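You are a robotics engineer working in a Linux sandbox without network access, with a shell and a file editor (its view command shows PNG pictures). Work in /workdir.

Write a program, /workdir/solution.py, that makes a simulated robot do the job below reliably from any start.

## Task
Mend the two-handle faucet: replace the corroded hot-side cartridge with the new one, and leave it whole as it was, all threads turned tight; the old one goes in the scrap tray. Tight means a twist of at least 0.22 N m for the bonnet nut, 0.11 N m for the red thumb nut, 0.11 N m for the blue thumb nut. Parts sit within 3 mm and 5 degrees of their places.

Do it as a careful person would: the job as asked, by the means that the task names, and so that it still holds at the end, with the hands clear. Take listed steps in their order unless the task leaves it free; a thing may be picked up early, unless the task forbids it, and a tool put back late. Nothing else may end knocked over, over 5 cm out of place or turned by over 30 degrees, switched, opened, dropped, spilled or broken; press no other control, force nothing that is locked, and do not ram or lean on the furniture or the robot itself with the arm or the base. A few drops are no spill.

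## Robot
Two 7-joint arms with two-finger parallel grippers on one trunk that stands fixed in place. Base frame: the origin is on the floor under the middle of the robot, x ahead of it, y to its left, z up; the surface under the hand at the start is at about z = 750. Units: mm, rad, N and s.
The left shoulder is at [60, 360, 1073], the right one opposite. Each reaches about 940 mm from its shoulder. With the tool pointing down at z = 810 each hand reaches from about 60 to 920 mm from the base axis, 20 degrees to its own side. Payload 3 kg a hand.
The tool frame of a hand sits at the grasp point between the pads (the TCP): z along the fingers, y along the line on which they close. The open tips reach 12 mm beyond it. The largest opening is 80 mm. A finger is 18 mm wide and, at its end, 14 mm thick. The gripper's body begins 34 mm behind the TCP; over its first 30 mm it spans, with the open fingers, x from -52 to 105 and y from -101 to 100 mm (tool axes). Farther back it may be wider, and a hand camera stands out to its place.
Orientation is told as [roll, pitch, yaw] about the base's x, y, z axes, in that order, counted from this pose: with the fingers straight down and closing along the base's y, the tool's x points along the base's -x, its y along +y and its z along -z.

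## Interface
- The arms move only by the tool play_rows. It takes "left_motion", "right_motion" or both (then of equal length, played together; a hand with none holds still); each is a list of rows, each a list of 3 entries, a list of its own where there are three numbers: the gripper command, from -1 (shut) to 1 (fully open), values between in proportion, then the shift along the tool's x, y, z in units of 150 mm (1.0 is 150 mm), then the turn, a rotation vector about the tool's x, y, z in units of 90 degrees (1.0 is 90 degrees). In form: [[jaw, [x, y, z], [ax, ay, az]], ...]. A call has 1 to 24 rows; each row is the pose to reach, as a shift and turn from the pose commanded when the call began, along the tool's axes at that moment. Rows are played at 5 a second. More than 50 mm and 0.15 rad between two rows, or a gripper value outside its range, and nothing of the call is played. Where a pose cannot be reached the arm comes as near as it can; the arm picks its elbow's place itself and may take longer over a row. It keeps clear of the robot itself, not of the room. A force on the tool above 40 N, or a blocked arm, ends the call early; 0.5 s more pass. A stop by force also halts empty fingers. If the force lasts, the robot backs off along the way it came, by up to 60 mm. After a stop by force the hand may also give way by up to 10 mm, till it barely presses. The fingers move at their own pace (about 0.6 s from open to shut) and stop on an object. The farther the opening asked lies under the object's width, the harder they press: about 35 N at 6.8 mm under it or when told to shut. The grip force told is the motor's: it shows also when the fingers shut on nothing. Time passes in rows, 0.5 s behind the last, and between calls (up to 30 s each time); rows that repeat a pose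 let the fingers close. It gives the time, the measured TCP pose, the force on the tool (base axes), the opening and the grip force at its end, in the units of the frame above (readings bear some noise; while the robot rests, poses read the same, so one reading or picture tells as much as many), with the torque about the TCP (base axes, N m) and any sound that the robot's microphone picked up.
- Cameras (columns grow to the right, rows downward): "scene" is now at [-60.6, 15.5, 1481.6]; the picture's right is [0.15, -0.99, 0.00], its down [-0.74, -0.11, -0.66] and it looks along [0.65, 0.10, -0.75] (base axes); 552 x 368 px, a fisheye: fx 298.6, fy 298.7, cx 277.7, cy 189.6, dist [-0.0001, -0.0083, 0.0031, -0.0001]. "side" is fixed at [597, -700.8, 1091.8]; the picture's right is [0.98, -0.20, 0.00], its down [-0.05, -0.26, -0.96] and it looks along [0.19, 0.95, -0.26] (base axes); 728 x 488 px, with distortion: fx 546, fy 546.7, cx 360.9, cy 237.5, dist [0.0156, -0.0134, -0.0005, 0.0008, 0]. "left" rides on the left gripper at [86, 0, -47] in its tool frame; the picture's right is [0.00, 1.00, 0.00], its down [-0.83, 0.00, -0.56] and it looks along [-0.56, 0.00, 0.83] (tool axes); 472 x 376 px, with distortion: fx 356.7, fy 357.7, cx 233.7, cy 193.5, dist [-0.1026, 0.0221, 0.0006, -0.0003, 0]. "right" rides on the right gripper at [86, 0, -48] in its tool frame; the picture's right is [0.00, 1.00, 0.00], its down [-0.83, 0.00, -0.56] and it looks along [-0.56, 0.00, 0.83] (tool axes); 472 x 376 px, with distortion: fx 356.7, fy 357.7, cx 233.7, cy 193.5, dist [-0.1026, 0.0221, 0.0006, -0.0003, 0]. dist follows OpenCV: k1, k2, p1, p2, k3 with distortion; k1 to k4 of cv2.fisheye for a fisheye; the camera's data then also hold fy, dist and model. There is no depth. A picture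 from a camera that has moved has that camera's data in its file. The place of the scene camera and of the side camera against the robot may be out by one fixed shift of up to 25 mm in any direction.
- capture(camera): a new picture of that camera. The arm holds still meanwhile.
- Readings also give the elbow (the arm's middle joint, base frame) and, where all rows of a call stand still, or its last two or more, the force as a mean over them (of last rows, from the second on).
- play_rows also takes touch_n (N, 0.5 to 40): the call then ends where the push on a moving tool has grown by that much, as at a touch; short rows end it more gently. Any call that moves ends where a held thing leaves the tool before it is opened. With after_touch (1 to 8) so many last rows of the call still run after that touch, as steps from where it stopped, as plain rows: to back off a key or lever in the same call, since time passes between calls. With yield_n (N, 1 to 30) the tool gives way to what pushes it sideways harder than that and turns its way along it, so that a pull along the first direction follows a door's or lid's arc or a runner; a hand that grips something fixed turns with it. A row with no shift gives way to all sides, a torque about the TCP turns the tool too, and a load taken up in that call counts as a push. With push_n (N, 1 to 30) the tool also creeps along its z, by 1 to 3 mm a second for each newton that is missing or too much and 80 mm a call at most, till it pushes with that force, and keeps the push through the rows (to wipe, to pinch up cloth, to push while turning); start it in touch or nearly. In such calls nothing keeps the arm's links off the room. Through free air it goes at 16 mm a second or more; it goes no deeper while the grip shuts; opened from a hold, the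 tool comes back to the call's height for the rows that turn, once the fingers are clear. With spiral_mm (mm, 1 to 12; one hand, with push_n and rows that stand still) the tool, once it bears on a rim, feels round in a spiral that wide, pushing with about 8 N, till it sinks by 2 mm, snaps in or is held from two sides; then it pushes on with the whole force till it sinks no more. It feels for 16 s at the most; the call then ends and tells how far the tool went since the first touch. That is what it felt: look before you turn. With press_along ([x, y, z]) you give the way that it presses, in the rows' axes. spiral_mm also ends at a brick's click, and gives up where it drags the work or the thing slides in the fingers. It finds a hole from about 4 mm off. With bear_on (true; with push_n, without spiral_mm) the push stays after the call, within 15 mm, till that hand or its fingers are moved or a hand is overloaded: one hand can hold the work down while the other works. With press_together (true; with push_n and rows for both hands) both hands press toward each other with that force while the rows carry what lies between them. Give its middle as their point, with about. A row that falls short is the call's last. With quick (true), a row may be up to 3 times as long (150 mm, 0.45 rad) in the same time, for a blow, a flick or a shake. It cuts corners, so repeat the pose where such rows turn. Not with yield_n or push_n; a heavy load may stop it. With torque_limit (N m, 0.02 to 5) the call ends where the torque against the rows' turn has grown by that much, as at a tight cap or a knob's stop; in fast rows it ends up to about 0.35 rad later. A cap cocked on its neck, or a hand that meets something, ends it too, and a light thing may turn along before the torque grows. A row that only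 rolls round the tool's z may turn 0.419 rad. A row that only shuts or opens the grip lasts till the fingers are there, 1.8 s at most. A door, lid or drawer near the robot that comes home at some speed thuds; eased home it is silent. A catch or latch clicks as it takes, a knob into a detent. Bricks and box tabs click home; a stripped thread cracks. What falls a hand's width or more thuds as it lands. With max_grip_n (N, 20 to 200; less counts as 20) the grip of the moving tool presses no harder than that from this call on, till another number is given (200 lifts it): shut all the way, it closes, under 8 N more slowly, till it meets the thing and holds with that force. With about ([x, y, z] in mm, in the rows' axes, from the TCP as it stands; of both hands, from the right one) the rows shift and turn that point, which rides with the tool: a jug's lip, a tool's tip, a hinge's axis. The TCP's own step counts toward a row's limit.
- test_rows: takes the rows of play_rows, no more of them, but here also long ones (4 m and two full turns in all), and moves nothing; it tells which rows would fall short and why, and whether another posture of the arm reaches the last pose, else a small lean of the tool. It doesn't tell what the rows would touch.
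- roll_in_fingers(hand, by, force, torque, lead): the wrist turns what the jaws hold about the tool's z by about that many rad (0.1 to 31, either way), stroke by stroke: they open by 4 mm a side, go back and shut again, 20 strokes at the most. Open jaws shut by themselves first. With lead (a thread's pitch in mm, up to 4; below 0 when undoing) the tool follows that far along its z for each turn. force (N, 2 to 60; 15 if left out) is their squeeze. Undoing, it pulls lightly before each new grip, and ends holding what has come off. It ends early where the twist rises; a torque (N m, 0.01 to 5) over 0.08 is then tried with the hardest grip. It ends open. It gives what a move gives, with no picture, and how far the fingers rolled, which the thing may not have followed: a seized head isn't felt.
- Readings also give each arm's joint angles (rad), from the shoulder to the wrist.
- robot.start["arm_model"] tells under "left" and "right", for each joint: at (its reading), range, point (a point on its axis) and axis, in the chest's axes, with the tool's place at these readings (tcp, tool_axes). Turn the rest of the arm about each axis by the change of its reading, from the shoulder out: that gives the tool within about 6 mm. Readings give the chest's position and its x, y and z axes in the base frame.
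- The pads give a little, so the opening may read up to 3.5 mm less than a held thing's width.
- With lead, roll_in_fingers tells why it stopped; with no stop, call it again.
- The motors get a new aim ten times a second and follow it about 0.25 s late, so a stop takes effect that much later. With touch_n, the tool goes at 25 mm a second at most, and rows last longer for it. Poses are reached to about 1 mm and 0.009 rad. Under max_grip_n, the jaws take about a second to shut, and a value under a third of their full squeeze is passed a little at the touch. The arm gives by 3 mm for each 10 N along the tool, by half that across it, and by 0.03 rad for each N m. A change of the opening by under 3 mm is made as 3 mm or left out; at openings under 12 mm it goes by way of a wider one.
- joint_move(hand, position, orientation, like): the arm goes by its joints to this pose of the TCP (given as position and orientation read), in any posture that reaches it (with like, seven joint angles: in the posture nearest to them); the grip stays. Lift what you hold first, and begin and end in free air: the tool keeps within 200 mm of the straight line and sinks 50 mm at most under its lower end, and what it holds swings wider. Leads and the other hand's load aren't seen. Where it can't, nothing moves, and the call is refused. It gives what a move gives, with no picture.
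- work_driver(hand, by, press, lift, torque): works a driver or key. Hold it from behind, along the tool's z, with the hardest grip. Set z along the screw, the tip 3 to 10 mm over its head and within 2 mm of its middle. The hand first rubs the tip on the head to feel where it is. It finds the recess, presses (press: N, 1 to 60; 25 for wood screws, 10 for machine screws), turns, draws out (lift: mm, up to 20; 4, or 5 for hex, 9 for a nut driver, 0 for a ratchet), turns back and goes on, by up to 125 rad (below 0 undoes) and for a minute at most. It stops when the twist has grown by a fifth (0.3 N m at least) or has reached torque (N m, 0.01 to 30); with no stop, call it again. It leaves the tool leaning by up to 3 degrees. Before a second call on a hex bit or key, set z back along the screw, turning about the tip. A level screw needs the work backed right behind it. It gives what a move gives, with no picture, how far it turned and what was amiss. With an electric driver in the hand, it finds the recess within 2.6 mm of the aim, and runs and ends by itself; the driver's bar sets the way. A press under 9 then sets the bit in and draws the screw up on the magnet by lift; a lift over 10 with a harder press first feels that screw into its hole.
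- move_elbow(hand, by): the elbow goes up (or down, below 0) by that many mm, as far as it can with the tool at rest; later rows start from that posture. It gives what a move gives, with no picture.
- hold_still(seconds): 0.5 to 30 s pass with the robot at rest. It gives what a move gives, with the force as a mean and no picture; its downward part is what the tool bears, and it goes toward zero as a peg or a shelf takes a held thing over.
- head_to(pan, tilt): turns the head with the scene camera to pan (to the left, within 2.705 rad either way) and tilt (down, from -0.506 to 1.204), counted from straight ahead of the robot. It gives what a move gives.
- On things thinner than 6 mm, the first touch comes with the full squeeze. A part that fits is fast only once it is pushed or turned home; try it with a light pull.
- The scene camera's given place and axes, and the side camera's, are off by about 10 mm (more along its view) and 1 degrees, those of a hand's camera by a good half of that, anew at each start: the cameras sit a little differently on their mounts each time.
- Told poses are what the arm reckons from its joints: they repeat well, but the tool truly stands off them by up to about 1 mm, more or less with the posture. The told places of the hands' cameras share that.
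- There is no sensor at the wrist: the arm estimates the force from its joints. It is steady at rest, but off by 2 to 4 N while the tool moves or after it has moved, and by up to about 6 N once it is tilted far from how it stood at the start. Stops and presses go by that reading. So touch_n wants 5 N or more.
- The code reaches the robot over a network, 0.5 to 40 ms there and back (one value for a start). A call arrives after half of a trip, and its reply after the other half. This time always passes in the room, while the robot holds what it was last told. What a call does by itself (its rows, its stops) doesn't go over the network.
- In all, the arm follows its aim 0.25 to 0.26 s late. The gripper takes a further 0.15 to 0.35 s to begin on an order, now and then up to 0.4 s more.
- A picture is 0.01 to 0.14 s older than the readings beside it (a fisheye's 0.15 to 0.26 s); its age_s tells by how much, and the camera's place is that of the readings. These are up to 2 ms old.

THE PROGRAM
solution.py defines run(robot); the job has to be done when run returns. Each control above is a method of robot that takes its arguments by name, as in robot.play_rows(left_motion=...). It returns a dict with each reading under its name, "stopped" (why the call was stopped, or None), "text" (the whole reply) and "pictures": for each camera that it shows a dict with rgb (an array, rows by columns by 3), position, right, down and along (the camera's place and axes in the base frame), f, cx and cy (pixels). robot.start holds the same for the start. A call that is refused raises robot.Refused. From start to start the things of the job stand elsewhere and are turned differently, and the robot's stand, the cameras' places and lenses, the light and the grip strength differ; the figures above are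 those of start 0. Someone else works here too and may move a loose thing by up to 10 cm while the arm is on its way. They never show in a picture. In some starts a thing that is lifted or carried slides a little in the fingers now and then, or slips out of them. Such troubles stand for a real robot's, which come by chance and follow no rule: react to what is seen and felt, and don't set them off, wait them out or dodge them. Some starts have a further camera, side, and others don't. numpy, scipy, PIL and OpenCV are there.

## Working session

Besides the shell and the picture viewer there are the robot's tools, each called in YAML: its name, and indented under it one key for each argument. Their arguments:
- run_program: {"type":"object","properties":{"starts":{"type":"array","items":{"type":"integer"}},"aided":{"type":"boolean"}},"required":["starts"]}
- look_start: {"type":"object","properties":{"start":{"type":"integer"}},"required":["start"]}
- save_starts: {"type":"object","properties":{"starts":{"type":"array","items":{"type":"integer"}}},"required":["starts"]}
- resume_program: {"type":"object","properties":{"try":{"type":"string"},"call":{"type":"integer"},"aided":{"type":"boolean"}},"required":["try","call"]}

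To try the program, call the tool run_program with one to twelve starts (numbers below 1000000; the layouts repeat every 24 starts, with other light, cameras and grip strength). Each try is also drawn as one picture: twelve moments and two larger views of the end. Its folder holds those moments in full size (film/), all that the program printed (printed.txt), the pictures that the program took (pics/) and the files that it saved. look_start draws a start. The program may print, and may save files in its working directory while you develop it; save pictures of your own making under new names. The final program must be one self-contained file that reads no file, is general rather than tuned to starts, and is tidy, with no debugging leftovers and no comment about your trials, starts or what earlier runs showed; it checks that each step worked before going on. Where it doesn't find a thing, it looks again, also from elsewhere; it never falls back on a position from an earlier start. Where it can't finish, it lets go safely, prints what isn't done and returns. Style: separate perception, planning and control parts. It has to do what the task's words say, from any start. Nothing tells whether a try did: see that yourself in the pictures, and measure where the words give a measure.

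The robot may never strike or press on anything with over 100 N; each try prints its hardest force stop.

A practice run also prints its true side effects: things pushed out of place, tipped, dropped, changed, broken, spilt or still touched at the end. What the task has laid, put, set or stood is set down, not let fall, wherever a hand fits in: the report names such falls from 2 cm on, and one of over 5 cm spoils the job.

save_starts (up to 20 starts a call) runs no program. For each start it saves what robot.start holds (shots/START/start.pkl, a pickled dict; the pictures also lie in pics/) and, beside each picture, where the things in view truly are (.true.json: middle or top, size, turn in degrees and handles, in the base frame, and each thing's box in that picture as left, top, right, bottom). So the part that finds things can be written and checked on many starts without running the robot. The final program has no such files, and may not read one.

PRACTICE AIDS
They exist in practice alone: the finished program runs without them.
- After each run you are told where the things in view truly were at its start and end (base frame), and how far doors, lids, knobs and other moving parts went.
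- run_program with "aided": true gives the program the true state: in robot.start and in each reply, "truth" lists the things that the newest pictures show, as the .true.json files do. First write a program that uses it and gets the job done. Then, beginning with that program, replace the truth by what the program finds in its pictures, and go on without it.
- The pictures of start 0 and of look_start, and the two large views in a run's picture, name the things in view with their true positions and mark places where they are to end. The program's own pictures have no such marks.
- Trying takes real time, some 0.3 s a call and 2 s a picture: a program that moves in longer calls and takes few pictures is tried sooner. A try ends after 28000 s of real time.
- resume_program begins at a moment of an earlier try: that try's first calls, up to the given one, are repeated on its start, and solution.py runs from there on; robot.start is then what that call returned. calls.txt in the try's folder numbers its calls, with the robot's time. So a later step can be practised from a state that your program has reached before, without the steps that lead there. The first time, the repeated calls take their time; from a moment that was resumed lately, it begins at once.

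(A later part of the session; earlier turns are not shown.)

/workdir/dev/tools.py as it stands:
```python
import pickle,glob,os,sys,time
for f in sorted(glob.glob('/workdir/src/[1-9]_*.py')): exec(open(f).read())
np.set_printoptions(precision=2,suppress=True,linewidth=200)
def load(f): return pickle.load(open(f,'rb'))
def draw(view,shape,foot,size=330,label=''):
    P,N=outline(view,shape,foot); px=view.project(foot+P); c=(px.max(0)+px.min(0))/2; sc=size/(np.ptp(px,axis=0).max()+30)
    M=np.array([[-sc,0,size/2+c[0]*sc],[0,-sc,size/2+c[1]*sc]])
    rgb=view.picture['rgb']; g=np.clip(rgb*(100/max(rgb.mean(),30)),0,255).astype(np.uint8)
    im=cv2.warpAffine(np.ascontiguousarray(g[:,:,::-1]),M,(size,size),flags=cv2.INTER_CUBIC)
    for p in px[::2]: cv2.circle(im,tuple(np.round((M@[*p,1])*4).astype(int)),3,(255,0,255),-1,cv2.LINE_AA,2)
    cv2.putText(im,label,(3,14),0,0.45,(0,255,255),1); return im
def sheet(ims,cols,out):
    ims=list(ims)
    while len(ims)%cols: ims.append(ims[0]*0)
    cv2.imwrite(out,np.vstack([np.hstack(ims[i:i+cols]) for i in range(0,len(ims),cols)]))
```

```bash
cd /workdir; cat src/5_job.py dev/hook.py
```

```text
# ======================================================================================
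# The job
# ======================================================================================

ATTEMPTS = 4
FOUND = 0.45        # the least edge support at which a shape counts as found


class Job:
    def __init__(self, robot):
        self.robot = robot
        self.left, self.right = Arm(robot, "left"), Arm(robot, "right")
        self.bench = Bench()
        self.yaws = {}      # the hand's yaw with which each part was last set down
        self.hang = 0.0     # how far the held part's foot lies under the hand's point

    def steps(self):
        return [
            ("find the faucet", self.find_faucet),
            ("take off the red thumb nut", lambda: self.take_off(RED_NUT)),
            ("take off the handle", lambda: self.take_off(HANDLE)),
            ("take off the trim cover", lambda: self.take_off(COVER)),
            ("take off the bonnet nut", lambda: self.take_off(BONNET)),
            ("take out the old cartridge", lambda: self.take_off(OLD_CARTRIDGE)),
            ("put the old cartridge in the scrap tray", self.scrap_old_cartridge),
            ("fit the new cartridge", lambda: self.put_on(NEW_CARTRIDGE, SOCKET)),
            ("fit and tighten the bonnet nut", lambda: self.put_on(BONNET, NEW_CARTRIDGE)),
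            ("fit the trim cover", lambda: self.put_on(COVER, BONNET)),
            ("fit the handle", lambda: self.put_on(HANDLE, COVER)),
            ("fit and tighten the red thumb nut", lambda: self.put_on(RED_NUT, HANDLE)),
            ("check the height of the hot side", self.check_height),
            ("make sure that the blue thumb nut is tight", self.tighten_blue_nut),
        ]

    # ---- finding things ----

    def travel(self, arm, pose):
        arm.travel(pose, self.bench.travel_height(arm.held))

    def view_of(self, arm, target, yaw, tilt=0.0, higher=0.0):
        z = max(self.bench.travel_height(arm.held), target[2] + 65) + higher
        self.travel(arm, replace(viewpoint(target, yaw, tilt, z), lead=arm.pose.lead))
        return arm.look()

    def views_around(self, arm, place, tilt=0.0):
        """Wider views of the place and of what is around it."""
        yaw = arm.pose.yaw if tilt else arm.facing(place)
        for forward, aside in ((0, 0), (-90, 0), (0, 100), (0, -100), (70, 0)):
            target = place + forward * heading(0) + aside * heading(90)
            try:
                yield self.view_of(arm, target, yaw, tilt, higher=70)
            except Dropped:
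                raise
            except Trouble:
                yield arm.look()

    def calibrate(self, arm, shape, foot):
        """Views the thing from all round. Gives the calibration, yet to be finished."""
        calibration = Calibration(shape, foot)
        arm.set_opening(80)
        for roll, higher, aside in ((10, 55, 40), (10, 55, -40), (100, 55, 0), (100, 4, 0),
                                    (-80, 4, 0), (-80, 55, 0), (-170, 20, 0)):
            yaw = arm.facing(foot, roll)
            point = at_height(calibration.foot, self.bench.travel_height() + higher)
            self.travel(arm, Pose(point + aside * heading(yaw + 90), yaw))
            calibration.add(arm.look())
            arm.mount = calibration.mount
        if len(calibration.sightings) < 6:
            raise Trouble(f"the {arm.side} camera has lost sight of what it is calibrated on")
        return calibration

    def finish_calibration(self, arm, calibration, foot_height):
        if calibration.finish(foot_height) > 1.2:
            raise Trouble(f"the views of the {arm.side} camera disagree")
        arm.mount = calibration.mount

    def first_views(self):
        for arm in (self.left, self.right):
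            yield View(self.robot.start["pictures"][arm.side], arm.mount)
        for y in (200, 0, 400):
            self.travel(self.left, Pose(np.array([520.0, y, self.bench.table + 330]), 0.0))
            yield self.left.look()

    def find_faucet(self):
        arm, bench = self.left, self.bench
        self.rest(self.right)
        sights = (spot_thumb_nut(view, RED_NUT, bench.table) for view in self.first_views())
        foot = next((foot for foot in sights if foot is not None), None)
        if foot is None:
            raise Trouble("the red thumb nut is nowhere to be seen")
        calibration = self.calibrate(arm, RED_NUT.shape, foot)
        bench.table = self.feel_top(calibration.foot) - FAUCET_HEIGHT
        self.finish_calibration(arm, calibration, bench.table + RED_NUT.level)
        bench.hot = calibration.foot
        bench.left = heading(90)
        for view in self.views_around(arm, bench.cold + 80 * bench.left):
            blue = spot_thumb_nut(view, BLUE_NUT, bench.table)
            if blue is not None and abs(np.linalg.norm(bench.hot - blue) - HANDLES_APART) < 8:
                bench.left = heading(bearing(bench.hot - blue))
                break
        else:
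            raise Trouble("the cold side is nowhere to be seen")
        bench.places[NEW_CARTRIDGE] = self.find_vessel(arm, DISH, bench.hot + 135 * bench.left)

    def feel_top(self, foot):
        """The height of the red thumb nut's top, felt with the shut fingers."""
        arm, top = self.left, self.bench.table + FAUCET_HEIGHT
        arm.set_opening(0)
        self.travel(arm, Pose(at_height(foot, top + 26), arm.pose.yaw))
        heights = []
        for _ in range(ATTEMPTS):
            if not arm.feel(arm.pose.at(top - 10)):
                heights.append(arm.tcp[2] - 12.3)
            arm.go(arm.pose.moved(6 * UP))
            if len(heights) > 1 and abs(heights[-1] - heights[-2]) < 0.7:
                return np.mean(heights[-2:])
        raise Trouble("the top of the red thumb nut cannot be felt")

    def find_vessel(self, arm, vessel, guess):
        guess = at_height(guess, self.bench.table)
        for view in self.views_around(arm, guess):
            place, whole = spot_vessel(view, vessel, self.bench.table)
            if place is not None and not whole:
                view = self.view_of(arm, place, arm.pose.yaw, higher=70)
                place, whole = spot_vessel(view, vessel, self.bench.table)
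            if whole:
                self.bench.places[vessel] = place
                return place
        raise Trouble(f"the {vessel.name} is nowhere to be seen")

    def find(self, arm, name, shape, guess, yaw, tilt):
        """The foot of the shape, from a view right over it."""
        for _ in range(ATTEMPTS):
            view = self.view_of(arm, guess + shape.height * UP, yaw, tilt)
            foot, support = best_match(view, shape, guess, 8)
            if support > FOUND:
                return foot
            for view in self.views_around(arm, guess, tilt):
                foot, support = best_match(view, shape, guess, 140)
                if support > FOUND:
                    break
            else:
                break
            guess = foot
        raise Trouble(f"the {name} is nowhere to be seen")

    def find_hot_side(self, top, yaw, tilt):
        """Finds the hot side's axis anew, by the part that is topmost on it."""
        self.bench.hot = self.find(self.left, top.name, top.fitted, self.bench.seat(top), yaw, tilt)
        return self.bench.hot

    # ---- handling ----

    def work_yaw(self, part):
        """The yaw of the left hand for this part at the faucet."""
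        along = bearing(self.bench.left)
        return along + {BONNET: 25, COVER: 0, OLD_CARTRIDGE: -180, NEW_CARTRIDGE: -180}.get(part, -90)

    def stroke_range(self, arm, part):
        if part.tilt:
            return self.work_yaw(part) - 30, self.work_yaw(part) + 30
        return arm.yaw_range(self.bench.seat(part))

    def close_on(self, arm, part, foot, yaw, force=LIGHT_GRIP):
        """Goes down round the part and grips it. Gives whether the part is held."""
        goal = Pose(foot + part.grip * UP, yaw, part.tilt)
        above = foot[2] + part.shape.height + 16
        if np.linalg.norm((arm.pose.point - goal.point)[:2]) > 5 or abs(arm.pose.yaw - yaw) > 1:
            self.travel(arm, goal.at(max(above, arm.pose.point[2])))
        arm.go(goal.at(above), step=25)
        arm.trim()
        if not arm.feel(goal) and not arm.feel(goal, TOUCH + 2):
            if arm.point[2] > goal.point[2] + 2:
                return False
            arm.go(arm.pose.moved(0.7 * UP))
        if not arm.grip(part, force):
            arm.open(part.opening)
            return False
        lead = arm.pose.lead + (foot - arm.point) @ heading(yaw)
        arm.pose = replace(arm.pose.moved(lead * heading(yaw)), lead=lead)
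        self.hang = arm.point[2] - foot[2]
        return True

    def pick_up(self, arm, part):
        """Finds a part that stands loose, and lifts it."""
        bench = self.bench
        for _ in range(ATTEMPTS):
            arm.set_opening(part.opening)
            foot = bench.places[part]
            liked = self.yaws.get(part, self.work_yaw(part)) if arm is self.left else 0.0
            low, high = (30, 150) if part.tilt else arm.yaw_range(foot)
            yaw = bench.grasp_yaw(part, foot, liked, low, high)
            foot = bench.places[part] = self.find(arm, part.name, part.shape, foot, yaw, part.tilt)
            yaw = bench.grasp_yaw(part, foot, liked, low, high)
            self.travel(arm, Pose(foot + (part.shape.height + 38) * UP, yaw, part.tilt))
            foot, support = best_match(arm.look(), part.shape, foot, 6)
            if support > 0.8 * FOUND and self.close_on(arm, part, foot, yaw):
                arm.go(arm.pose.moved(20 * UP), step=10)
                return
        raise Trouble(f"the {part.name} cannot be picked up")

    def set_down(self, arm, part, foot, yaw):
        """Lowers the held part until it stands, and lets go."""
        pose = Pose(foot + (self.hang + 14) * UP, yaw, part.tilt, arm.pose.lead)
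        self.travel(arm, pose)
        low = pose.moved(-20 * UP)
        if arm.feel(low) or (arm.point[2] > low.point[2] + 8 and arm.feel(low, TOUCH + 2)):
            raise Trouble(f"there is nothing under the {part.name}")
        self.bench.places[part], self.yaws[part] = at_height(arm.point, foot[2]), yaw
        self.let_go(arm, part)

    def let_go(self, arm, part):
        arm.open(part.opening)
        arm.go(arm.pose.moved((part.shape.height - self.hang + 20) * UP), step=20)
        arm.pose = replace(arm.pose.moved(-arm.pose.lead * heading(arm.pose.yaw)), lead=0.0)

    def regrip(self, arm, part, yaw, force=LIGHT_GRIP):
        """Opens the fingers, swings back to this yaw and takes the nut again."""
        arm.open(part.opening - 3)
        arm.go(Pose(at_height(self.bench.seat(part), arm.pose.point[2]), yaw, part.tilt))
        if not arm.grip(part, force):
            raise Trouble(f"the {part.name} is not between the fingers")

    def unscrew(self, arm, part):
        low, high = self.stroke_range(arm, part)
        turned = 0.0
        for _ in range(int((part.turns + 2) * 360 / (high - low))):
            start = arm.pose.yaw
            follows = turned > 0 or arm.stroke(high, part.pitch)
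            if turned:
                arm.turn(high, part.pitch)
            turned += (high - start) * follows
            if turned > (part.turns - 0.05) * 360 and arm.pulls_free():
                return
            self.regrip(arm, part, low, LIGHT_GRIP if follows else FIRM_GRIP)
        raise Trouble(f"the {part.name} does not come off")

    def screw_on(self, arm, part):
        low, high = self.stroke_range(arm, part)
        arm.go(arm.pose.moved(-0.7 * UP))
        turned = 0.0
        while turned < (part.turns + 1.5) * 360:
            start = arm.pose.yaw
            if arm.stroke(low, part.pitch):
                turned += start - low
            elif turned > (part.turns - 0.4) * 360:
                return self.tighten(arm, part)
            else:
                raise Trouble(f"the {part.name} jams on its thread")
            self.regrip(arm, part, high)
        raise Trouble(f"the {part.name} does not take on its thread")

    def tighten(self, arm, part):
        """Turns the nut on until a firm grip slips round it, which takes well over the twist asked."""
        high = self.stroke_range(arm, part)[1]
        for _ in range(3 * ATTEMPTS):
            self.regrip(arm, part, high, FIRM_GRIP)
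            if not arm.stroke(high - 60, 0.0):
                return
        raise Trouble(f"the {part.name} does not get tight")

    def insert(self, arm, part, below):
        """Lowers the held part over the stem, or into the socket, until it bears."""
        bench = self.bench
        yaw = self.stroke_range(arm, part)[1] if part is RED_NUT else self.work_yaw(part)
        axis = self.find_hot_side(below, yaw, part.tilt)
        pose = Pose(axis, yaw, part.tilt, arm.pose.lead)
        base = bench.table + self.hang
        seated = base + part.level + part.pitch * part.turns
        self.travel(arm, pose.at(arm.pose.point[2]))
        arm.go(pose.at(base + (SOCKET_RIM if below is SOCKET else STEM_TIP) + 6), step=20)
        arm.trim()
        if part.level < STEM_SHOULDER and below is not SOCKET and arm.feel(pose.at(base + STEM_SHOULDER + 3)):
            arm.trim()
        for attempt in range(ATTEMPTS):
            arm.feel(arm.pose.at(seated - 5), TOUCH + 2 * min(attempt, 1))
            if arm.point[2] < seated + 1.5:
                return
            if attempt:
                arm.spiral_in()
        raise Trouble(f"the {part.name} does not go home")

    # ---- the steps ----

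    def take_off(self, part):
        arm, bench = self.left, self.bench
        yaw = self.stroke_range(arm, part)[0] if part is RED_NUT else self.work_yaw(part)
        arm.set_opening(part.opening)
        for _ in range(ATTEMPTS):
            foot = self.find_hot_side(part, yaw, part.tilt)
            if self.close_on(arm, part, foot, yaw, FIRM_GRIP if part.pitch else LIGHT_GRIP):
                break
        else:
            raise Trouble(f"the {part.name} cannot be gripped")
        if part.pitch:
            self.unscrew(arm, part)
        elif not arm.pulls_free():
            raise Trouble(f"the {part.name} is stuck")
        arm.go(arm.pose.at(bench.travel_height(part)), step=12)
        yaw = bearing(bench.left) if part.tilt else self.work_yaw(part)
        lefts = range(-200, -300, -10) if part is OLD_CARTRIDGE else range(40, 260, 10)
        self.set_down(arm, part, bench.free_spot(part, yaw, lefts), yaw)

    def scrap_old_cartridge(self):
        arm, bench, part = self.right, self.bench, OLD_CARTRIDGE
        self.rest(self.left)
        calibration = self.calibrate(arm, part.shape, bench.places[part])
        self.finish_calibration(arm, calibration, bench.table)
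        self.find_vessel(arm, TRAY, bench.cold - 140 * bench.left + 30 * bench.front)
        self.pick_up(arm, part)
        floor = self.find_vessel(arm, TRAY, bench.places[TRAY])
        self.set_down(arm, part, floor, arm.pose.yaw)
        self.find(arm, part.name, part.shape, floor, arm.pose.yaw, 0.0)
        self.rest(arm)

    def put_on(self, part, below):
        arm = self.left
        self.pick_up(arm, part)
        self.insert(arm, part, below)
        del self.bench.places[part]
        if part.pitch:
            self.screw_on(arm, part)
        self.let_go(arm, part)

    def check_height(self):
        self.find_hot_side(RED_NUT, self.left.pose.yaw, 0.0)
        if abs(self.feel_top(self.bench.hot) - self.bench.table - FAUCET_HEIGHT) > 1.5:
            raise Trouble("the red thumb nut stands at another height than before")

    def tighten_blue_nut(self):
        bench, part = self.bench, BLUE_NUT
        arm, other = (self.left, self.right) if bench.cold[1] > 0 else (self.right, self.left)
        self.rest(other)
        arm.set_opening(part.opening)
        yaw = arm.facing(bench.cold) + 30
        foot = self.find(arm, part.name, part.shape, bench.seat(part), yaw, 0.0)
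        if not self.close_on(arm, part, foot, yaw, FIRM_GRIP):
            raise Trouble(f"the {part.name} cannot be gripped")
        if arm.stroke(yaw - 60, 0.0):
            raise Trouble(f"the {part.name} does not get tight")
        self.let_go(arm, part)

    def rest(self, arm):
        """Takes the hand up and back, out of the way."""
        self.travel(arm, Pose(np.array([430.0, 460.0 * arm.outward, self.bench.table + 340]), 0.0))


def run(robot):
    job = Job(robot)
    steps = job.steps()
    for done, (_, step) in enumerate(steps):
        try:
            step()
        except (Trouble, robot.Refused) as trouble:
            print(f"Stopped: {trouble}. Not done: " + "; ".join(name for name, _ in steps[done:]) + ".")
            break
    else:
        print("The faucet is mended and the old cartridge is in the scrap tray.")
    for arm in (job.left, job.right):
        job.rest(arm)


# ---------------- development hook ----------------
import pickle as _pk, time as _time, traceback as _tb, functools as _ft, json as _json
np.set_printoptions(precision=1, suppress=True, linewidth=200)
_S = dict(n=0, t=0.0, calls=0, truth={}, depth=0, job=None)
_T0 = _time.time()
def _log(*a): print(f"{_S['t']:6.1f} #{_S['calls']}", *a, flush=True)
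def _key(t): return t['name'] + ('' if t['name'] not in ('trim cover', 'faucet handle') else '*' if _cold(t) else '')
def _cold(t):
    b = _S['truth'].get('blue thumb nut')
    return b is not None and np.hypot(t['centre'][0] - b[0], t['centre'][1] - b[1]) < 8
_WATCH = ('two-handle', 'new cart', 'corroded', 'trim', 'faucet handle', 'bonnet', 'red th', 'blue th', 'scrap', 'spares')
def _truth(r, quiet=False):
    out = []
    for t in sorted(r.get('truth') or [], key=lambda t: not t['name'].startswith('blue')):
        if t['name'].startswith(_WATCH) and 'centre' in t:
            v = (*t['centre'], t['yaw'], t.get('tilt') or 0); k = _key(t); o = _S['truth'].get(k)
            if o is None or max(abs(a - b) for a, b in zip(o, v)) >= 2:
                _S['truth'][k] = v; out.append(f"{k[:9]}({v[0]:.0f},{v[1]:.0f},{v[2]:.0f} y{v[3]:.0f} t{v[4]:.0f})")
    if out and not quiet: _log('   T', ' '.join(out))
class _Robot:
    def __init__(s, r): s._r = r; s.start = r.start; s.Refused = r.Refused; _truth(r.start)
    def __getattr__(s, name):
        f = getattr(s._r, name)
        def g(**k):
            r = f(**k); _S['calls'] += 1; _S['t'] = r.get('clock', _S['t']); _S['last'] = r
            ex = [l[:260] for l in r['text'].split('\n') if l and not l.startswith(('left_', 'right_', 'chest', 'head', 'clock', 'stops so far'))
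                  and 'as much as was asked' not in l and 'joints allow' not in l and name != 'capture']
            if ex: _log('   !', name, *ex)
            if name == 'capture':
                _S['n'] += 1; j = _S['job']; a = j.left if k['camera'] == 'left' else j.right
                _pk.dump(dict(pic=r['pictures'][k['camera']], mount=a.mount, tcp=a.tcp, axes=a.axes, gap=a.gap, held=a.held and a.held.name, truth=r.get('truth'), t=_S['t']), open(f"p{_S['n']:03d}.pkl", 'wb'))
                _truth(r)
            elif _S['job'] and (_S['job'].left.held or _S['job'].right.held) and not _S.get('hush'): _truth(r)
            return r
        return g
def _fmt(x):
    if isinstance(x, (Part, Vessel)): return x.name
    if isinstance(x, Arm): return x.side[0].upper()
    if isinstance(x, Shape): return f"S{len(x.pieces)}{x.colour}"
    if isinstance(x, (float, np.floating)): return f"{x:.2f}"
    if isinstance(x, tuple): return '(' + ','.join(map(_fmt, x)) + ')'
    if isinstance(x, Pose): return f"P{x.point}y{x.yaw:.0f}"
    if isinstance(x, (View, Calibration, Job)): return ''
    return str(x)
def _trace(owner, name, extra=None, hush=False):
    f = getattr(owner, name) if not isinstance(owner, dict) else owner[name]
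    @_ft.wraps(f)
    def g(*a, **k):
        old = _S.get('hush'); _S['hush'] = old or hush
        try: r = f(*a, **k)
        except Trouble as e: _log('  X', name, type(e).__name__, e); raise
        finally: _S['hush'] = old
        _log('  ', name, ' '.join(map(_fmt, a)), '->', _fmt(r), extra(*a) if extra else '')
        if hush: _truth(_S['last'])
        return r
    if isinstance(owner, dict): owner[name] = g
    else: setattr(owner, name, g)
def _st(a):
    r = _S['last']; return f"pt={a.point} e={a.point-a.pose.point} lead={a.pose.lead:.1f} gap={a.gap} F={np.array(r[a.side+'_ft_force'])} Mz={r[a.side+'_moment'][2]}"
_trace(globals(), 'best_match', lambda *a: f"p{_S['n']}")
_trace(globals(), 'spot_vessel')
_trace(Calibration, 'finish', lambda c, z: f"mount={c.mount[:3]} {np.degrees(c.mount[3:])} foot={c.foot}")
for _n in ('feel', 'pulls_free', 'spiral_in'): _trace(Arm, _n, lambda a, *r: _st(a), hush=True)
_trace(Arm, 'stroke', lambda a, *r: _st(a), hush=True)
for _n in ('close_on', 'set_down', 'insert'): _trace(Job, _n, lambda j, a, *r: _st(a) + f" hang={getattr(j,'hang',0):.1f}")
_trace(Job, 'feel_top')
_steps = Job.steps
def _logged_steps(self):
    _S['job'] = self
    def wrap(n, f):
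        def g(): _log('STEP', n, f"rt={_time.time()-_T0:.0f}"); f()
        return g
    return [(n, wrap(n, f)) for n, f in _steps(self)]
Job.steps = _logged_steps
_run = run
def run(robot):
    try: _run(_Robot(robot))
    except Exception: _tb.print_exc(); print(_tb.format_exc())
    _log('END', f"rt={_time.time()-_T0:.0f}"); print(' ' * 2500)
```

```bash
cd /workdir; cat dev/ds.py dev/t8.py dev/exp2.py dev/exp3.py dev/lg.sh; ls runs; ls runs/013* | head -30
```

```text
exec(open('/workdir/dev/tools.py').read())
import re
NAMES={'red thumb nut':'red th','handle':'faucet handle','trim cover':'trim','bonnet nut':'bonnet','old cartridge':'corroded','new cartridge':'new cart'}
PARTS={p.name:p for p in (RED_NUT,HANDLE,COVER,BONNET,OLD_CARTRIDGE,NEW_CARTRIDGE)}
def cases():
    out=[]
    for s in range(24,36):
        cur=None
        for l in open(f'/workdir/runs/015_start{s}/printed.txt'):
            m=re.search(r'DROP (.*) (lift|table|deck|stem|REAL) rel hot',l)
            if m: cur=dict(start=s,part=m[1],files=[]); continue
            m=re.search(r'VIEW (.*) (p\d+)',l)
            if m:
                if not cur['files']: out.append(cur)
                cur['files'].append(f"/workdir/runs/015_start{s}/p{int(m[2][1:]):03d}.pkl")
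    for c in out:
        c['d']=[load(f) for f in c['files']]
        c['truth']=None
        for d in c['d']:
            blue=[t for t in d['truth'] if t['name'].startswith('blue')]
            for t in d['truth']:
                if t['name'].startswith(NAMES[c['part']]) and not (abs(t['centre'][0]-773)<5 and t['centre'][1]<70 and t['centre'][2]>810): c['truth']=t
    return [c for c in out if c['truth']]
def crop(view,c,size=200,mm=90,label=''):
    px=view.project(np.array(c,float)); sc=size/(mm*view.focal[0]/np.linalg.norm(c-view.place))
    M=np.array([[-sc,0,size/2+px[0]*sc],[0,-sc,size/2+px[1]*sc]])
    rgb=view.picture['rgb']; g=np.clip(rgb*(100/max(rgb.mean(),30)),0,255).astype(np.uint8)
    im=cv2.warpAffine(np.ascontiguousarray(g[:,:,::-1]),M,(size,size),flags=cv2.INTER_CUBIC)
    cv2.putText(im,label,(3,14),0,0.45,(0,255,255),1); return im,M
exec(open('/workdir/dev/ds.py').read())
cv2.setNumThreads(1)
from multiprocessing import Pool
C=cases()
def job(i):
    c=C[i]; part=PARTS[c['part']]; V=[View(d['pic'],d['mount']) for d in c['d']]; tc=np.array(c['truth']['centre'],float)
    rng=np.random.default_rng(i); t0=time.process_time()
    views=V[-3:]
    lie,sup=best_lie(views,part,tc+rng.uniform(-10,10,3)); t1=time.process_time()
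    if lie is None: return f"{c['start']} {c['part']:14s} none",[]
    fl=lie.changed(np.array([0,0,0,np.pi,0])).fitted_to(views).support(views)
    ims=[]
    for v in views:
        im,M=crop(v,tc,150,{'red thumb nut':50,'new cartridge':110}.get(c['part'],85),f"{i} {sup:.2f}")
        for p in v.project(lie.foot+outline(v,lie.shape,lie.foot,lie.turn)[0])[::2]: cv2.circle(im,tuple(np.round((M@[*p,1])*4).astype(int)),2,(255,0,255),-1,cv2.LINE_AA,2)
        ims.append(im)
    while len(ims)<3: ims.append(ims[0]*0)
    return f"{i:2d} {c['start']} {c['part']:14s} z{tc[2]:.0f} tilt {c['truth']['tilt']:4d} est {lie.lean:4.0f} err {lie.middle-tc} sup {sup:.2f} flipped {fl:.2f} n={len(views)} {t1-t0:.1f}s",ims
if __name__=='__main__':
    with Pool(8) as P: R=P.map(job,range(len(C)))
    for r in R: print(r[0])
    sheet([im for r in R for im in r[1]],12,'/workdir/pics/lie.png')

# ---- experiment: drops ----
_NAMES = {RED_NUT: 'red th', HANDLE: 'faucet handle', COVER: 'trim', BONNET: 'bonnet', OLD_CARTRIDGE: 'corroded', NEW_CARTRIDGE: 'new cart'}
def _true(part):
    for _ in range(1):
        ts = [t for t in _S['last'].get('truth') or [] if t['name'].startswith(_NAMES[part]) and not _cold(t)]
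        return ts[0] if ts else None
def _exp_steps(self):
    _S['job'] = self
    arm, bench = self.left, self.bench
    rng = np.random.default_rng(int(abs(self.robot.start['left_position'][0] * 1000 + self.robot.start['right_position'][1] * 77)))
    def views(part, c):
        for dy, higher, roll in ((0, 70, 0), (0, 0, 0), (0, -40, 90), (0, -40, -90)):
            try:
                yaw = arm.facing(c, roll)
                z = bench.travel_height() + max(higher, 0)
                self.travel(arm, viewpoint(c, yaw, 0.0, z))
                if higher < 0 and bench.clearance(at_height(c, 0)[None], without=tuple(bench.places), flat=True) > 70: arm.go(viewpoint(c, yaw, 0.0, bench.table + 105))
                arm.look(); _log('VIEW', part.name, f"p{_S['n']}")
            except Trouble as e: _log('view trouble', e)
    def drop(part, mode):
        self.pick_up(arm, part)
        top = bench.travel_height(part); here = arm.pose
        if mode == 'lift': poses = path(here, here.at(top + 20), 40); k = rng.integers(0, len(poses))
        else:
            arm.go(here.at(top))
            if mode == 'table':
                goal = arm.pose.moved(np.array([90.0, 60.0 * np.sign(bench.hot[1] + 100 - here.point[1]), 0])); poses = path(arm.pose, goal, 40); k = 0
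            elif mode == 'deck':
                goal = replace(arm.pose, point=at_height(bench.hot, top)); poses = path(arm.pose, goal, 40); k = max(len(poses) - 3, 0)
            else:
                arm.go(replace(arm.pose, point=at_height(bench.hot + np.append(rng.normal(0, 1.5, 2), 0), top))); poses = [arm.pose] * 3; k = 0
        tcp, axes = arm.commanded
        jaw = float((part.width + 8) / 40 - 1)
        poses = poses + [poses[-1]] * 4
        rows = [[-1.0 if i < k else jaw, ((p.tcp - tcp) @ axes / 150).tolist(), [0, 0, 0]] for i, p in enumerate(poses)]
        arm.held = None; arm.jaw = jaw
        arm._read(self.robot.play_rows(left_motion=rows)); arm.pose = replace(poses[-1]); arm._take_up_reading()
        arm.pose = replace(arm.pose, lead=0.0)
        self.robot.hold_still(seconds=2.0); arm.look()
        return here.point
    def outcome(part, mode, frm):
        t = _true(part)
        if t is None:
            self.rest(arm); arm.look(); t = _true(part)
        if t is None: _log('DROP', part.name, mode, 'LOST'); return False
        c = np.array(t['centre'], float)
        _log('DROP', part.name, mode, 'rel hot', c[:2] - bench.hot[:2], 'z', c[2], 'from', np.linalg.norm((c - frm)[:2]).round(), 'tilt', t.get('tilt'), 'yaw', t['yaw'])
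        ok = (t.get('tilt') or 0) < 5 and c[2] - part.shape.height / 2 < 757 and bench.clearance(c[None], without=tuple(bench.places), flat=True) > 35
        bench.places[part] = at_height(c, bench.table + (4 if c[2] - part.shape.height / 2 > 752.5 else 0))
        if not ok and c[2] > 700: views(part, c)
        return ok
    def main():
        self.find_faucet()
        for part in (RED_NUT, HANDLE, COVER, BONNET):
            self.take_off(part)
        order = [BONNET, COVER, HANDLE, RED_NUT, NEW_CARTRIDGE]
        for part in order:
            modes = list(rng.permutation(['lift', 'table'])) + [rng.choice(['deck', 'deck', 'stem'])]
            for mode in modes:
                try: frm = drop(part, mode)
                except Dropped as e: mode, frm = 'REAL', arm.pose.point; arm.open(80)
                except Trouble as e: _log('skip', part.name, e); arm.open(80); break
                if not outcome(part, mode, frm): break
    def safe():
        try: main()
        finally: arm.open(80)
    return [('exp', safe)]
Job.steps = _exp_steps

def run(robot):
    arm = Arm(robot, 'left')
    tcp, axes = arm.commanded
    def rows(poses):
        out = []; prev = np.zeros(3); R0 = Rotation.from_matrix(axes)
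        for p in poses:
            rv = Rotation.from_matrix(axes.T @ p.axes).as_rotvec()
            out.append([1.0, ((p.tcp - tcp) @ axes / 150).tolist(), (rv / (np.pi / 2)).tolist()])
        return out
    for spot in ((600, 0), (600, 150), (600, 280), (670, 280), (600, 400), (670, 400), (600, 500)):
        for yaw in (-225, -200, -180, -150, -120, -90, 60, 90, 120):
            pt = np.array([*spot, 840.0])
            poses = [arm.pose.toward(Pose(pt, yaw), k / 5) for k in range(1, 6)]
            poses += [Pose(pt, yaw, -15)] + [Pose(pt, yaw, t) for t in (20, 40, 55, 72)] + [Pose(at_height(pt, 765), yaw, 72), Pose(at_height(pt, 798), yaw, 85)]
            r = robot.test_rows(left_motion=rows(poses))
            print(spot, yaw, r['text'][:330].replace('\n', ' | '))
    print(' ' * 2500)
# usage: lg.sh run start  -> filtered log
sed -E 's/ ?(left|right) joints allow a turn[^]]*\]//' /workdir/runs/$1_start$2/printed.txt | grep -vE '^ *$|! play_rows *$|^ +(File|~|job|self|arm|try|raise)|Traceback' | sed -E 's/ +/ /g' | cut -c1-${3:-200}
003_start0
004_start0
005_start0
006_start0
006_start1
006_start2
006_start3
007_start0
007_start1
007_start2
007_start3
008_start0
009_start0
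010_start0
010_start1
010_start11
010_start2
010_start22
010_start3
011_start0
011_start11
011_start16
011_start22
011_start3
011_start5
011_start7
011_start9
012_start7
013_start1
013_start11
013_start13
013_start14
013_start17
013_start2
013_start20
013_start22
013_start4
013_start5
013_start6
013_start8
014_start1
014_start11
014_start13
014_start17
014_start2
014_start20
014_start5
014_start9
015_start24
015_start25
015_start26
015_start27
015_start28
015_start29
015_start30
015_start31
015_start32
015_start33
015_start34
015_start35
016_start3
runs/013_start1:
calls.txt
film
film.png
p001.pkl
p002.pkl
p003.pkl
p004.pkl
p005.pkl
p006.pkl
p007.pkl
p008.pkl
p009.pkl
p010.pkl
p011.pkl
p012.pkl
p013.pkl
p014.pkl
p015.pkl
p016.pkl
p017.pkl
p018.pkl
p019.pkl
p020.pkl
p021.pkl
p022.pkl
p023.pkl
p024.pkl
p025.pkl
p026.pkl
```

View /workdir/start0/pics/000_side.png

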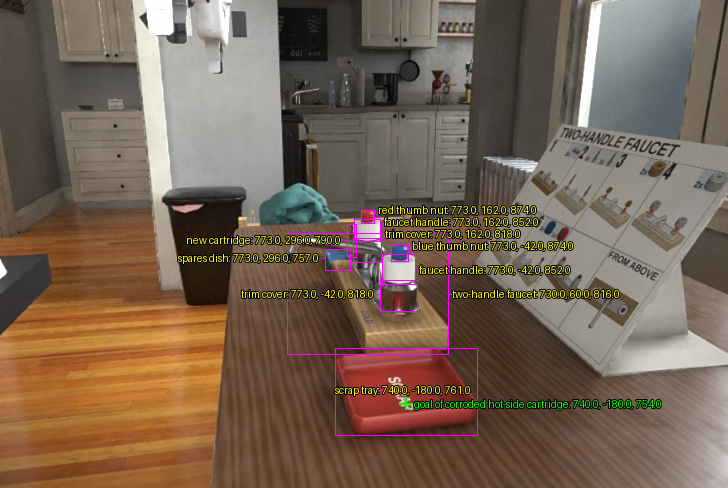

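View /workdir/start0/pics/000_scene.png

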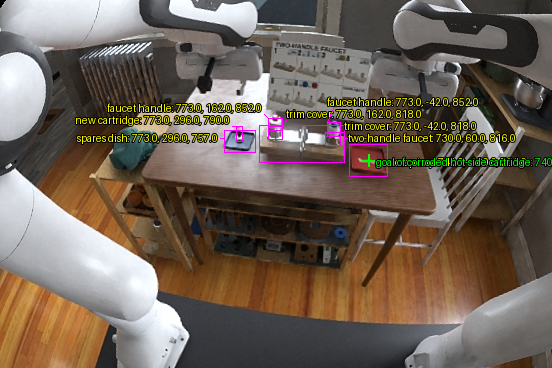

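```bash
cd /workdir; bash dev/lg.sh 013 1 190 | grep -v best_match | head -150
```

```text
 0.0 #0 T blue thum(773,-42,874 y-90 t0) two-handl(730,60,816 y-90 t0) new cartr(746,286,790 y-5 t0) trim cove(773,162,818 y-90 t0) faucet ha(773,162,852 y-90 t0) trim cove(773,-42,818 y-90 
 0.0 #0 STEP find the faucet rt=0
 18.9 #21 feel L P[773. 162.6 873. ]y-186 -> False pt=[773.2 162.9 895.4] e=[0.2 0.3 0. ] lead=0.0 gap=0.0 F=[-0.6 1.2 1.7] Mz=0.33
 21.1 #23 feel L P[773. 162.6 873. ]y-186 -> False pt=[772.9 162.7 895.2] e=[-0.1 0.1 0. ] lead=0.0 gap=0.0 F=[-0.2 0. 1.9] Mz=0.16
 21.8 #24 feel_top [773. 162.6 866. ] -> 883.00 
 21.8 #24 finish 866.00 -> 1.02 mount=[ 5.4 10.6 7. ] [ 0.3 -0.8 0.4] foot=[773. 162.6 866. ]
 28.2 #30 spot_vessel spares dish 750.00 -> ([741.7 287.1 754. ],True) 
 28.2 #30 STEP take off the red thumb nut rt=100
 36.8 #35 feel L P[773.2 162.2 880. ]y-185 -> True pt=[773.3 162.3 879.5] e=[ 0.1 0.1 -0.5] lead=0.0 gap=36.0 F=[1.4 0.2 0.9] Mz=0.07
 38.1 #36 close_on L red thumb nut [773.2 162.2 866. ] -185.47 30.00 -> True pt=[773.2 161.9 879.5] e=[-0.2 -0.3 -0.5] lead=-0.2 gap=21.4 F=[-0.1 1.3 1.8] Mz=0.04 hang=13.5
 44.2 #42 stroke L 84.50 1.00 -> True pt=[773.4 162. 880.4] e=[ 0. -0.2 -0.3] lead=-0.2 gap=21.4 F=[-1.2 -0.6 0.7] Mz=-0.11
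 44.2 #42 T red thumb(773,162,875 y-180 t0)
 52.4 #46 T red thumb(773,162,876 y91 t0)
 60.6 #50 T red thumb(773,162,877 y2 t0)
 68.7 #54 T red thumb(773,162,877 y-87 t0)
 70.1 #56 pulls_free L -> False pt=[773.1 162.4 882.8] e=[-0.1 0.2 -0.2] lead=0.0 gap=21.4 F=[-1.4 -0.7 -1.5] Mz=-0.08
 78.4 #60 T red thumb(773,162,878 y-176 t0)
 79.8 #62 pulls_free L -> True pt=[773.5 162.6 889.1] e=[ 0.3 0.4 -0.6] lead=0.0 gap=21.2 F=[-0.8 -0.4 -1.2] Mz=0.05
 79.8 #62 T red thumb(773,162,883 y-176 t0)
 80.7 #63 T red thumb(773,161,903 y-176 t0)
 82.2 #64 T red thumb(773,162,902 y100 t0)
 83.7 #65 T red thumb(592,203,903 y99 t0)
 85.0 #66 T red thumb(592,202,772 y99 t0)
 87.1 #67 feel L P[593.5 203.5 757.5]y-0 -> False pt=[593.1 202.2 764.6] e=[-0.4 -1.3 0. ] lead=0.0 gap=21.2 F=[ 0.6 1.3 -0.2] Mz=0.09
 87.1 #67 T red thumb(593,202,759 y99 t0)
 89.1 #69 set_down L red thumb nut [593.5 203.5 750. ] -0.41 -> None pt=[593.4 203.4 788.2] e=[-0.1 -0.1 0.1] lead=0.0 gap=36.2 F=[ 0.9 1.3 -1.7] Mz=-0.08 hang=13.5
 89.1 #69 STEP take off the handle rt=373
 91.9 #72 T corroded (773,162,838 y-90 t0)
 95.4 #74 feel L P[773.3 162.6 860. ]y-0 -> True pt=[773. 162.4 859. ] e=[-0.3 -0.2 -1. ] lead=0.0 gap=58.2 F=[-0.7 0.2 0.7] Mz=0.27
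 96.6 #75 close_on L handle [773.3 162.6 839. ] -0.41 20.00 -> True pt=[773.3 162.5 859. ] e=[-0.3 -0.1 -1. ] lead=0.3 gap=43.8 F=[-0.6 0.3 0.5] Mz=0.31 hang=20.0
 98.0 #77 pulls_free L -> True pt=[773.2 162.5 865.4] e=[-0.4 -0.1 -0.6] lead=0.3 gap=43.8 F=[ 0.2 -0.5 -2.6] Mz=-0.04
 98.0 #77 T faucet ha(773,162,859 y-90 t0)
 99.5 #78 T faucet ha(773,162,908 y-90 t0)
 101.7 #79 T faucet ha(654,203,909 y-90 t0)
 103.1 #80 T faucet ha(654,203,777 y-90 t0)
 105.1 #81 feel L P[653.6 203.4 764. ]y-0 -> False pt=[654.5 202.8 770.2] e=[ 0.9 -0.6 0. ] lead=0.3 gap=43.8 F=[ 0.4 -1.1 1.6] Mz=0.15
 105.1 #81 T faucet ha(654,203,764 y-90 t0)
 107.9 #83 set_down L handle [653.6 203.4 750. ] -0.41 -> None pt=[652.5 203.1 797. ] e=[-0.8 -0.3 0.3] lead=0.0 gap=57.8 F=[-0.1 1.3 0.3] Mz=-0.09 hang=20.0
 107.9 #83 STEP take off the trim cover rt=429
 117.0 #90 feel L P[773.2 162.6 824. ]y90 -> True pt=[772.9 163.2 823.5] e=[-0.3 0.6 -0.5] lead=0.0 gap=63.8 F=[-0.2 2.4 1.9] Mz=0.53
 118.5 #91 close_on L trim cover [773.2 162.6 802. ] 89.59 20.00 -> True pt=[773. 162.6 823.5] e=[-0.2 0.6 -0.5] lead=-0.6 gap=48.6 F=[-0.2 2.5 2. ] Mz=0.53 hang=21.5
 119.9 #93 pulls_free L -> True pt=[773.1 162.6 829.1] e=[-0.1 0.6 -0.9] lead=-0.6 gap=48.6 F=[ 1.4 2.2 -2.3] Mz=-0.01
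 119.9 #93 T trim cove(773,162,824 y-90 t0)
 122.0 #94 T trim cove(772,162,911 y-90 t0)
 123.9 #95 T trim cove(594,263,911 y-90 t0)
 125.2 #96 T trim cove(593,263,781 y-90 t0)
 127.2 #97 feel L P[593.9 263.9 765.5]y90 -> False pt=[593.6 264.3 771.2] e=[-0.4 0.4 0. ] lead=-0.6 gap=48.5 F=[0.2 0.9 0.4] Mz=0.37
 127.2 #97 T trim cove(593,263,767 y-90 t0)
 129.2 #99 set_down L trim cover [593.9 263.9 750. ] 89.59 -> None pt=[593.7 264.7 802.5] e=[-0.3 0.2 -0.5] lead=0.0 gap=63.5 F=[ 0.7 -0.5 -2.4] Mz=0.21 hang=21.5
 129.2 #99 STEP take off the bonnet nut rt=493
 132.8 #102 T trim cove(595,263,766 y-91 t0) bonnet nu(773,162,817 y-90 t0)
 138.1 #105 feel L P[773.3 162.4 821.5]y115 -> True pt=[772.8 161.8 821.7] e=[-0.5 -0.6 0.2] lead=0.0 gap=50.0 F=[-0.1 1.9 2.8] Mz=0.15
 139.3 #106 close_on L bonnet nut [773.3 162.4 808. ] 114.59 30.00 -> True pt=[772.9 162.2 821.8] e=[-0.3 -0.4 0.3] lead=0.2 gap=35.3 F=[-0.7 -0.7 1.5] Mz=0.2 hang=13.8
 143.0 #111 stroke L 144.59 1.50 -> True pt=[772.7 162.3 821.8] e=[-0.5 -0.2 0.2] lead=0.2 gap=35.3 F=[ 1.2 -3.4 1.5] Mz=0.1
 143.0 #111 T bonnet nu(773,162,818 y-60 t0)
 149.9 #115 T bonnet nu(773,162,818 y0 t0)
 157.3 #119 T bonnet nu(773,162,818 y61 t0)
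 164.5 #123 T bonnet nu(773,162,818 y121 t0)
 171.0 #127 T bonnet nu(773,162,819 y-178 t0)
 177.3 #131 T bonnet nu(773,162,819 y-117 t0)
 184.2 #135 T bonnet nu(773,162,819 y-56 t0)
 191.1 #139 T bonnet nu(773,162,819 y5 t0)
 198.4 #143 T bonnet nu(773,162,820 y66 t0)
 205.5 #147 T bonnet nu(773,162,820 y127 t0)
 211.9 #151 T bonnet nu(773,162,820 y-172 t0)
 218.3 #155 T bonnet nu(773,162,820 y-112 t0)
 225.4 #159 T bonnet nu(773,162,821 y-51 t0)
 232.0 #163 T bonnet nu(773,162,821 y9 t0)
 238.8 #167 T bonnet nu(773,162,821 y70 t0)
 245.6 #171 T bonnet nu(773,162,821 y131 t0)
 251.9 #175 T bonnet nu(773,162,822 y-170 t0)
 258.9 #179 T bonnet nu(773,162,822 y-110 t0)
 265.6 #183 T bonnet nu(773,162,822 y-50 t0)
 267.0 #185 pulls_free L -> True pt=[772.9 162.5 831.8] e=[-0.4 0.2 -0.3] lead=0.0 gap=34.6 F=[ 0.1 1.9 -1.1] Mz=-0.1
 267.0 #185 T bonnet nu(773,162,828 y-50 t0)
 268.9 #186 T bonnet nu(773,162,904 y-50 t0)
 270.9 #187 T bonnet nu(594,333,905 y-105 t0)
 272.2 #188 T bonnet nu(594,333,774 y-105 t0)
 274.4 #189 feel L P[594.5 333.6 757.8]y90 -> False pt=[595.1 333. 763. ] e=[ 0.6 -0.6 0. ] lead=0.0 gap=34.6 F=[ 1.1 -0.3 0.1] Mz=0.19
 274.4 #189 T bonnet nu(595,333,759 y-106 t0)
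 276.5 #191 set_down L bonnet nut [594.5 333.6 750. ] 89.59 -> None pt=[594.2 333.6 786.6] e=[-0.3 -0. -0.6] lead=0.0 gap=49.6 F=[ 2.4 0.9 -1.1] Mz=-0.05 hang=13.8
 276.5 #191 STEP take out the old cartridge rt=1035
 287.8 #196 feel L P[773.2 162.7 850. ]y-90 -> True pt=[772.5 162.2 848.4] e=[-0.7 -0.5 -1.6] lead=0.0 gap=26.6 F=[-0.7 -1.2 0.7] Mz=0.05
 289.0 #197 close_on L old cartridge [773.2 162.7 802. ] -90.41 20.00 -> True pt=[772.9 162.7 850.2] e=[-0.3 -0.1 0.2] lead=-0.1 gap=11.6 F=[ 0.4 -1.2 1.1] Mz=-0.06 hang=48.2
 290.4 #199 pulls_free L -> True pt=[772.9 162.8 855.9] e=[-0.3 0. -0.1] lead=-0.1 gap=11.5 F=[ 0.2 -0.4 0.7] Mz=-0.14
 290.4 #199 T corroded (773,162,844 y-90 t0)
 292.5 #200 T corroded (772,162,931 y-90 t0)
 294.7 #201 T corroded (591,-77,931 y-90 t0)
 296.0 #202 T corroded (591,-77,800 y-90 t0)
 298.2 #203 feel L P[591.4 -76. 792.2]y-90 -> False pt=[591.7 -76.4 798. ] e=[ 0.3 -0.4 0. ] lead=-0.1 gap=11.5 F=[0.6 1.7 2. ] Mz=0.05
 298.2 #203 T corroded (591,-77,787 y-90 t0)
 300.6 #205 set_down L old cartridge [591.4 -76. 750. ] -90.41 -> None pt=[591.4 -76. 841.3] e=[-0. 0.1 0. ] lead=0.0 gap=26.5 F=[ 1.7 -0.7 -1.1] Mz=-0.13 hang=48.2
 300.6 #205 STEP put the old cartridge in the scrap tray rt=1094
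 321.7 #226 finish 750.00 -> 0.39 mount=[0.2 2.5 9.1] [ 0.3 -0.1 0.3] foot=[591.5 -76.6 750. ]
 326.3 #230 spot_vessel scrap tray 750.00 -> ([ 739.7 -180.5 754. ],True) 
 334.1 #237 feel R P[592.1 -76.7 798. ]y0 -> True pt=[591.4 -76.9 797.4] e=[-0.7 -0.2 -0.6] lead=0.0 gap=26.3 F=[1.1 0.5 1. ] Mz=0.02
 335.8 #238 close_on R old cartridge [592.1 -76.7 750. ] 0.00 -> True pt=[592.1 -76.9 797.4] e=[-0.6 -0.2 -0.6] lead=0.6 gap=11.6 F=[0.6 0.4 1.1] Mz=0.08 hang=47.4
 336.7 #239 T corroded (591,-77,807 y-90 t0)
 338.2 #240 T corroded (591,-77,1001 y-90 t0)
 339.5 #241 T corroded (583,-222,1002 y-75 t0)
 339.5 #242 spot_vessel scrap tray 750.00 -> ([ 724.7 -184.5 754. ],False) 
 340.2 #243 T corroded (571,-225,1001 y-75 t0)
 340.2 #244 spot_vessel scrap tray 750.00 -> ([ 731.3 -179.6 754. ],False) 
 341.2 #245 T corroded (492,-223,1001 y-75 t0)
 341.2 #246 spot_vessel scrap tray 750.00 -> (None,False) 
 342.6 #247 T corroded (582,-122,1001 y-75 t0)
 342.6 #248 spot_vessel scrap tray 750.00 -> ([ 736. -179.3 754. ],True) 
 344.1 #249 T corroded (734,-180,933 y-75 t0)
 345.5 #250 T corroded (734,-180,805 y-75 t0)
 347.5 #251 feel R P[ 736. -179.3 795.4]y15 -> False pt=[ 735.8 -179.6 801.5] e=[-0.2 -0.3 0. ] lead=0.6 gap=11.5 F=[-1. -1.5 0.3] Mz=0.25
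 347.5 #251 T corroded (734,-180,791 y-75 t0)
 349.7 #253 set_down R old cartridge [ 736. -179.3 754. ] 14.79 -> None pt=[ 735.4 -179.9 845.1] e=[-0.1 -0.5 -0.5] lead=0.0 gap=26.5 F=[-1. 0.1 -1.1] Mz=-0.03 hang=47.4
 355.6 #258 STEP fit the new cartridge rt=1240
 365.7 #266 feel L P[746.2 287. 802. ]y-90 -> True pt=[746.2 287.2 801.4] e=[-0. 0.2 -0.6] lead=0.0 gap=26.5 F=[-1.6 0.3 2.2] Mz=0.14
 366.9 #267 close_on L new cartridge [746.2 287. 754. ] -90.41 -> True pt=[746.2 287. 801.4] e=[-0. 0.2 -0.6] lead=0.2 gap=11.6 F=[-1.6 0.1 2.3] Mz=0.15 hang=47.4
 367.9 #268 T new cartr(746,286,811 y-5 t0)
 369.2 #269 T new cartr(746,286,931 y-5 t0)
 370.9 #270 T new cartr(773,213,932 y-5 t0)
 372.0 #272 T new cartr(772,164,932 y-5 t0)
 374.0 #273 T new cartr(772,162,861 y-5 t0)
 375.7 #274 feel L P[773. 162.9 844.4]y-90 6.00 -> False pt=[773.4 163.6 862.8] e=[1. 1. 0.] lead=0.2 gap=11.4 F=[-1.2 1.1 -0.5] Mz=-0.12
 375.7 #274 T new cartr(773,163,852 y-5 t0)
 377.8 #275 feel L P[772.4 162.6 844.4]y-90 8.00 -> False pt=[773.5 163.1 849.6] e=[1.1 0.5 0. ] lead=0.2 gap=11.4 F=[-1.4 -0.2 3. ] Mz=0.14
 377.8 #275 T new cartr(773,162,839 y-5 t0)
 377.8 #275 insert L new cartridge socket -> None pt=[773.5 163.1 849.6] e=[1.1 0.5 0. ] lead=0.2 gap=11.4 F=[-1.4 -0.2 3. ] Mz=0.14 hang=47.4
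 380.0 #277 STEP fit and tighten the bonnet nut rt=1305
 391.9 #286 feel L P[594.2 333.8 763.5]y90 -> True pt=[594.6 333.8 762.7] e=[ 0.4 0. -0.8] lead=0.0 gap=50.4 F=[-0.4 1.2 2.7] Mz=0.42
 393.6 #287 close_on L bonnet nut [594.2 333.8 750. ] 89.59 -> True pt=[593.5 333.8 762.7] e=[-0.7 0.2 -0.8] lead=-0.2 gap=34.6 F=[-0.2 1.4 1.9] Mz=0.42 hang=12.7
 394.5 #288 T bonnet nu(594,332,779 y-106 t0)
 395.8 #289 T bonnet nu(594,333,934 y-106 t0)
 397.5 #290 T bonnet nu(757,196,935 y-81 t0)
 399.0 #292 T bonnet nu(774,162,936 y-81 t0)
 400.9 #293 T bonnet nu(774,161,889 y-81 t0)
 402.8 #294 feel L P[774.3 161.8 875.7]y115 -> True pt=[774.8 161.7 875.9] e=[ 0.4 -0.1 0.2] lead=-0.2 gap=34.6 F=[2.1 2.2 0.2] Mz=0.16
 402.8 #294 T bonnet nu(775,161,872 y-81 t0)
 407.4 #295 feel L P[774.3 161.8 820.2]y115 6.00 -> False pt=[774. 162.3 831.2] e=[-0.4 0.5 0. ] lead=-0.2 gap=34.6 F=[-0.8 0.7 -0.3] Mz=0.28
 407.4 #295 T bonnet nu(774,161,827 y-81 t0)
 408.7 #296 feel L P[774.4 161.8 820.2]y115 8.00 -> False pt=[773.6 162.7 825.7] e=[-0.8 0.9 0. ] lead=-0.2 gap=34.6 F=[-0.5 2.4 0.5] Mz=0.17
 408.7 #296 T bonnet nu(773,162,822 y-81 t0)
 408.7 #296 insert L bonnet nut new cartridge -> None pt=[773.6 162.7 825.7] e=[-0.8 0.9 0. ] lead=-0.2 gap=34.6 F=[-0.5 2.4 0.5] Mz=0.17 hang=12.7
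 413.0 #302 stroke L 84.59 1.50 -> True pt=[773.5 162.5 825.1] e=[-0.9 0.8 0.2] lead=-0.2 gap=34.6 F=[-0.4 4.3 -0.1] Mz=0.38
 413.0 #302 T bonnet nu(773,162,822 y-110 t0)
 421.8 #310 stroke L 84.59 1.50 -> True pt=[773.4 161.5 824.2] e=[-1. -0.2 -0.4] lead=0.0 gap=34.6 F=[-5.5 -0.6 1.2] Mz=0.58
 421.8 #310 T bonnet nu(773,162,822 y-170 t0)
 430.7 #318 stroke L 84.59 1.50 -> True pt=[773.4 160.5 824.5] e=[-1. -1.2 0.1] lead=0.0 gap=34.6 F=[-2.3 -0.9 -0.1] Mz=0.13
 430.7 #318 T bonnet nu(773,162,821 y130 t0)
 440.2 #326 stroke L 84.59 1.50 -> True pt=[773.7 161.3 824. ] e=[-0.7 -0.4 -0.1] lead=0.0 gap=34.6 F=[-4.8 -0.9 -0.8] Mz=0.32
 440.2 #326 T bonnet nu(773,162,821 y70 t0)
 449.5 #334 stroke L 84.59 1.50 -> True pt=[773.5 160.7 824.5] e=[-0.9 -1. 0.6] lead=0.0 gap=34.6 F=[-3.6 -1.5 -0.3] Mz=0.13
 449.5 #334 T bonnet nu(773,162,821 y10 t0)
```

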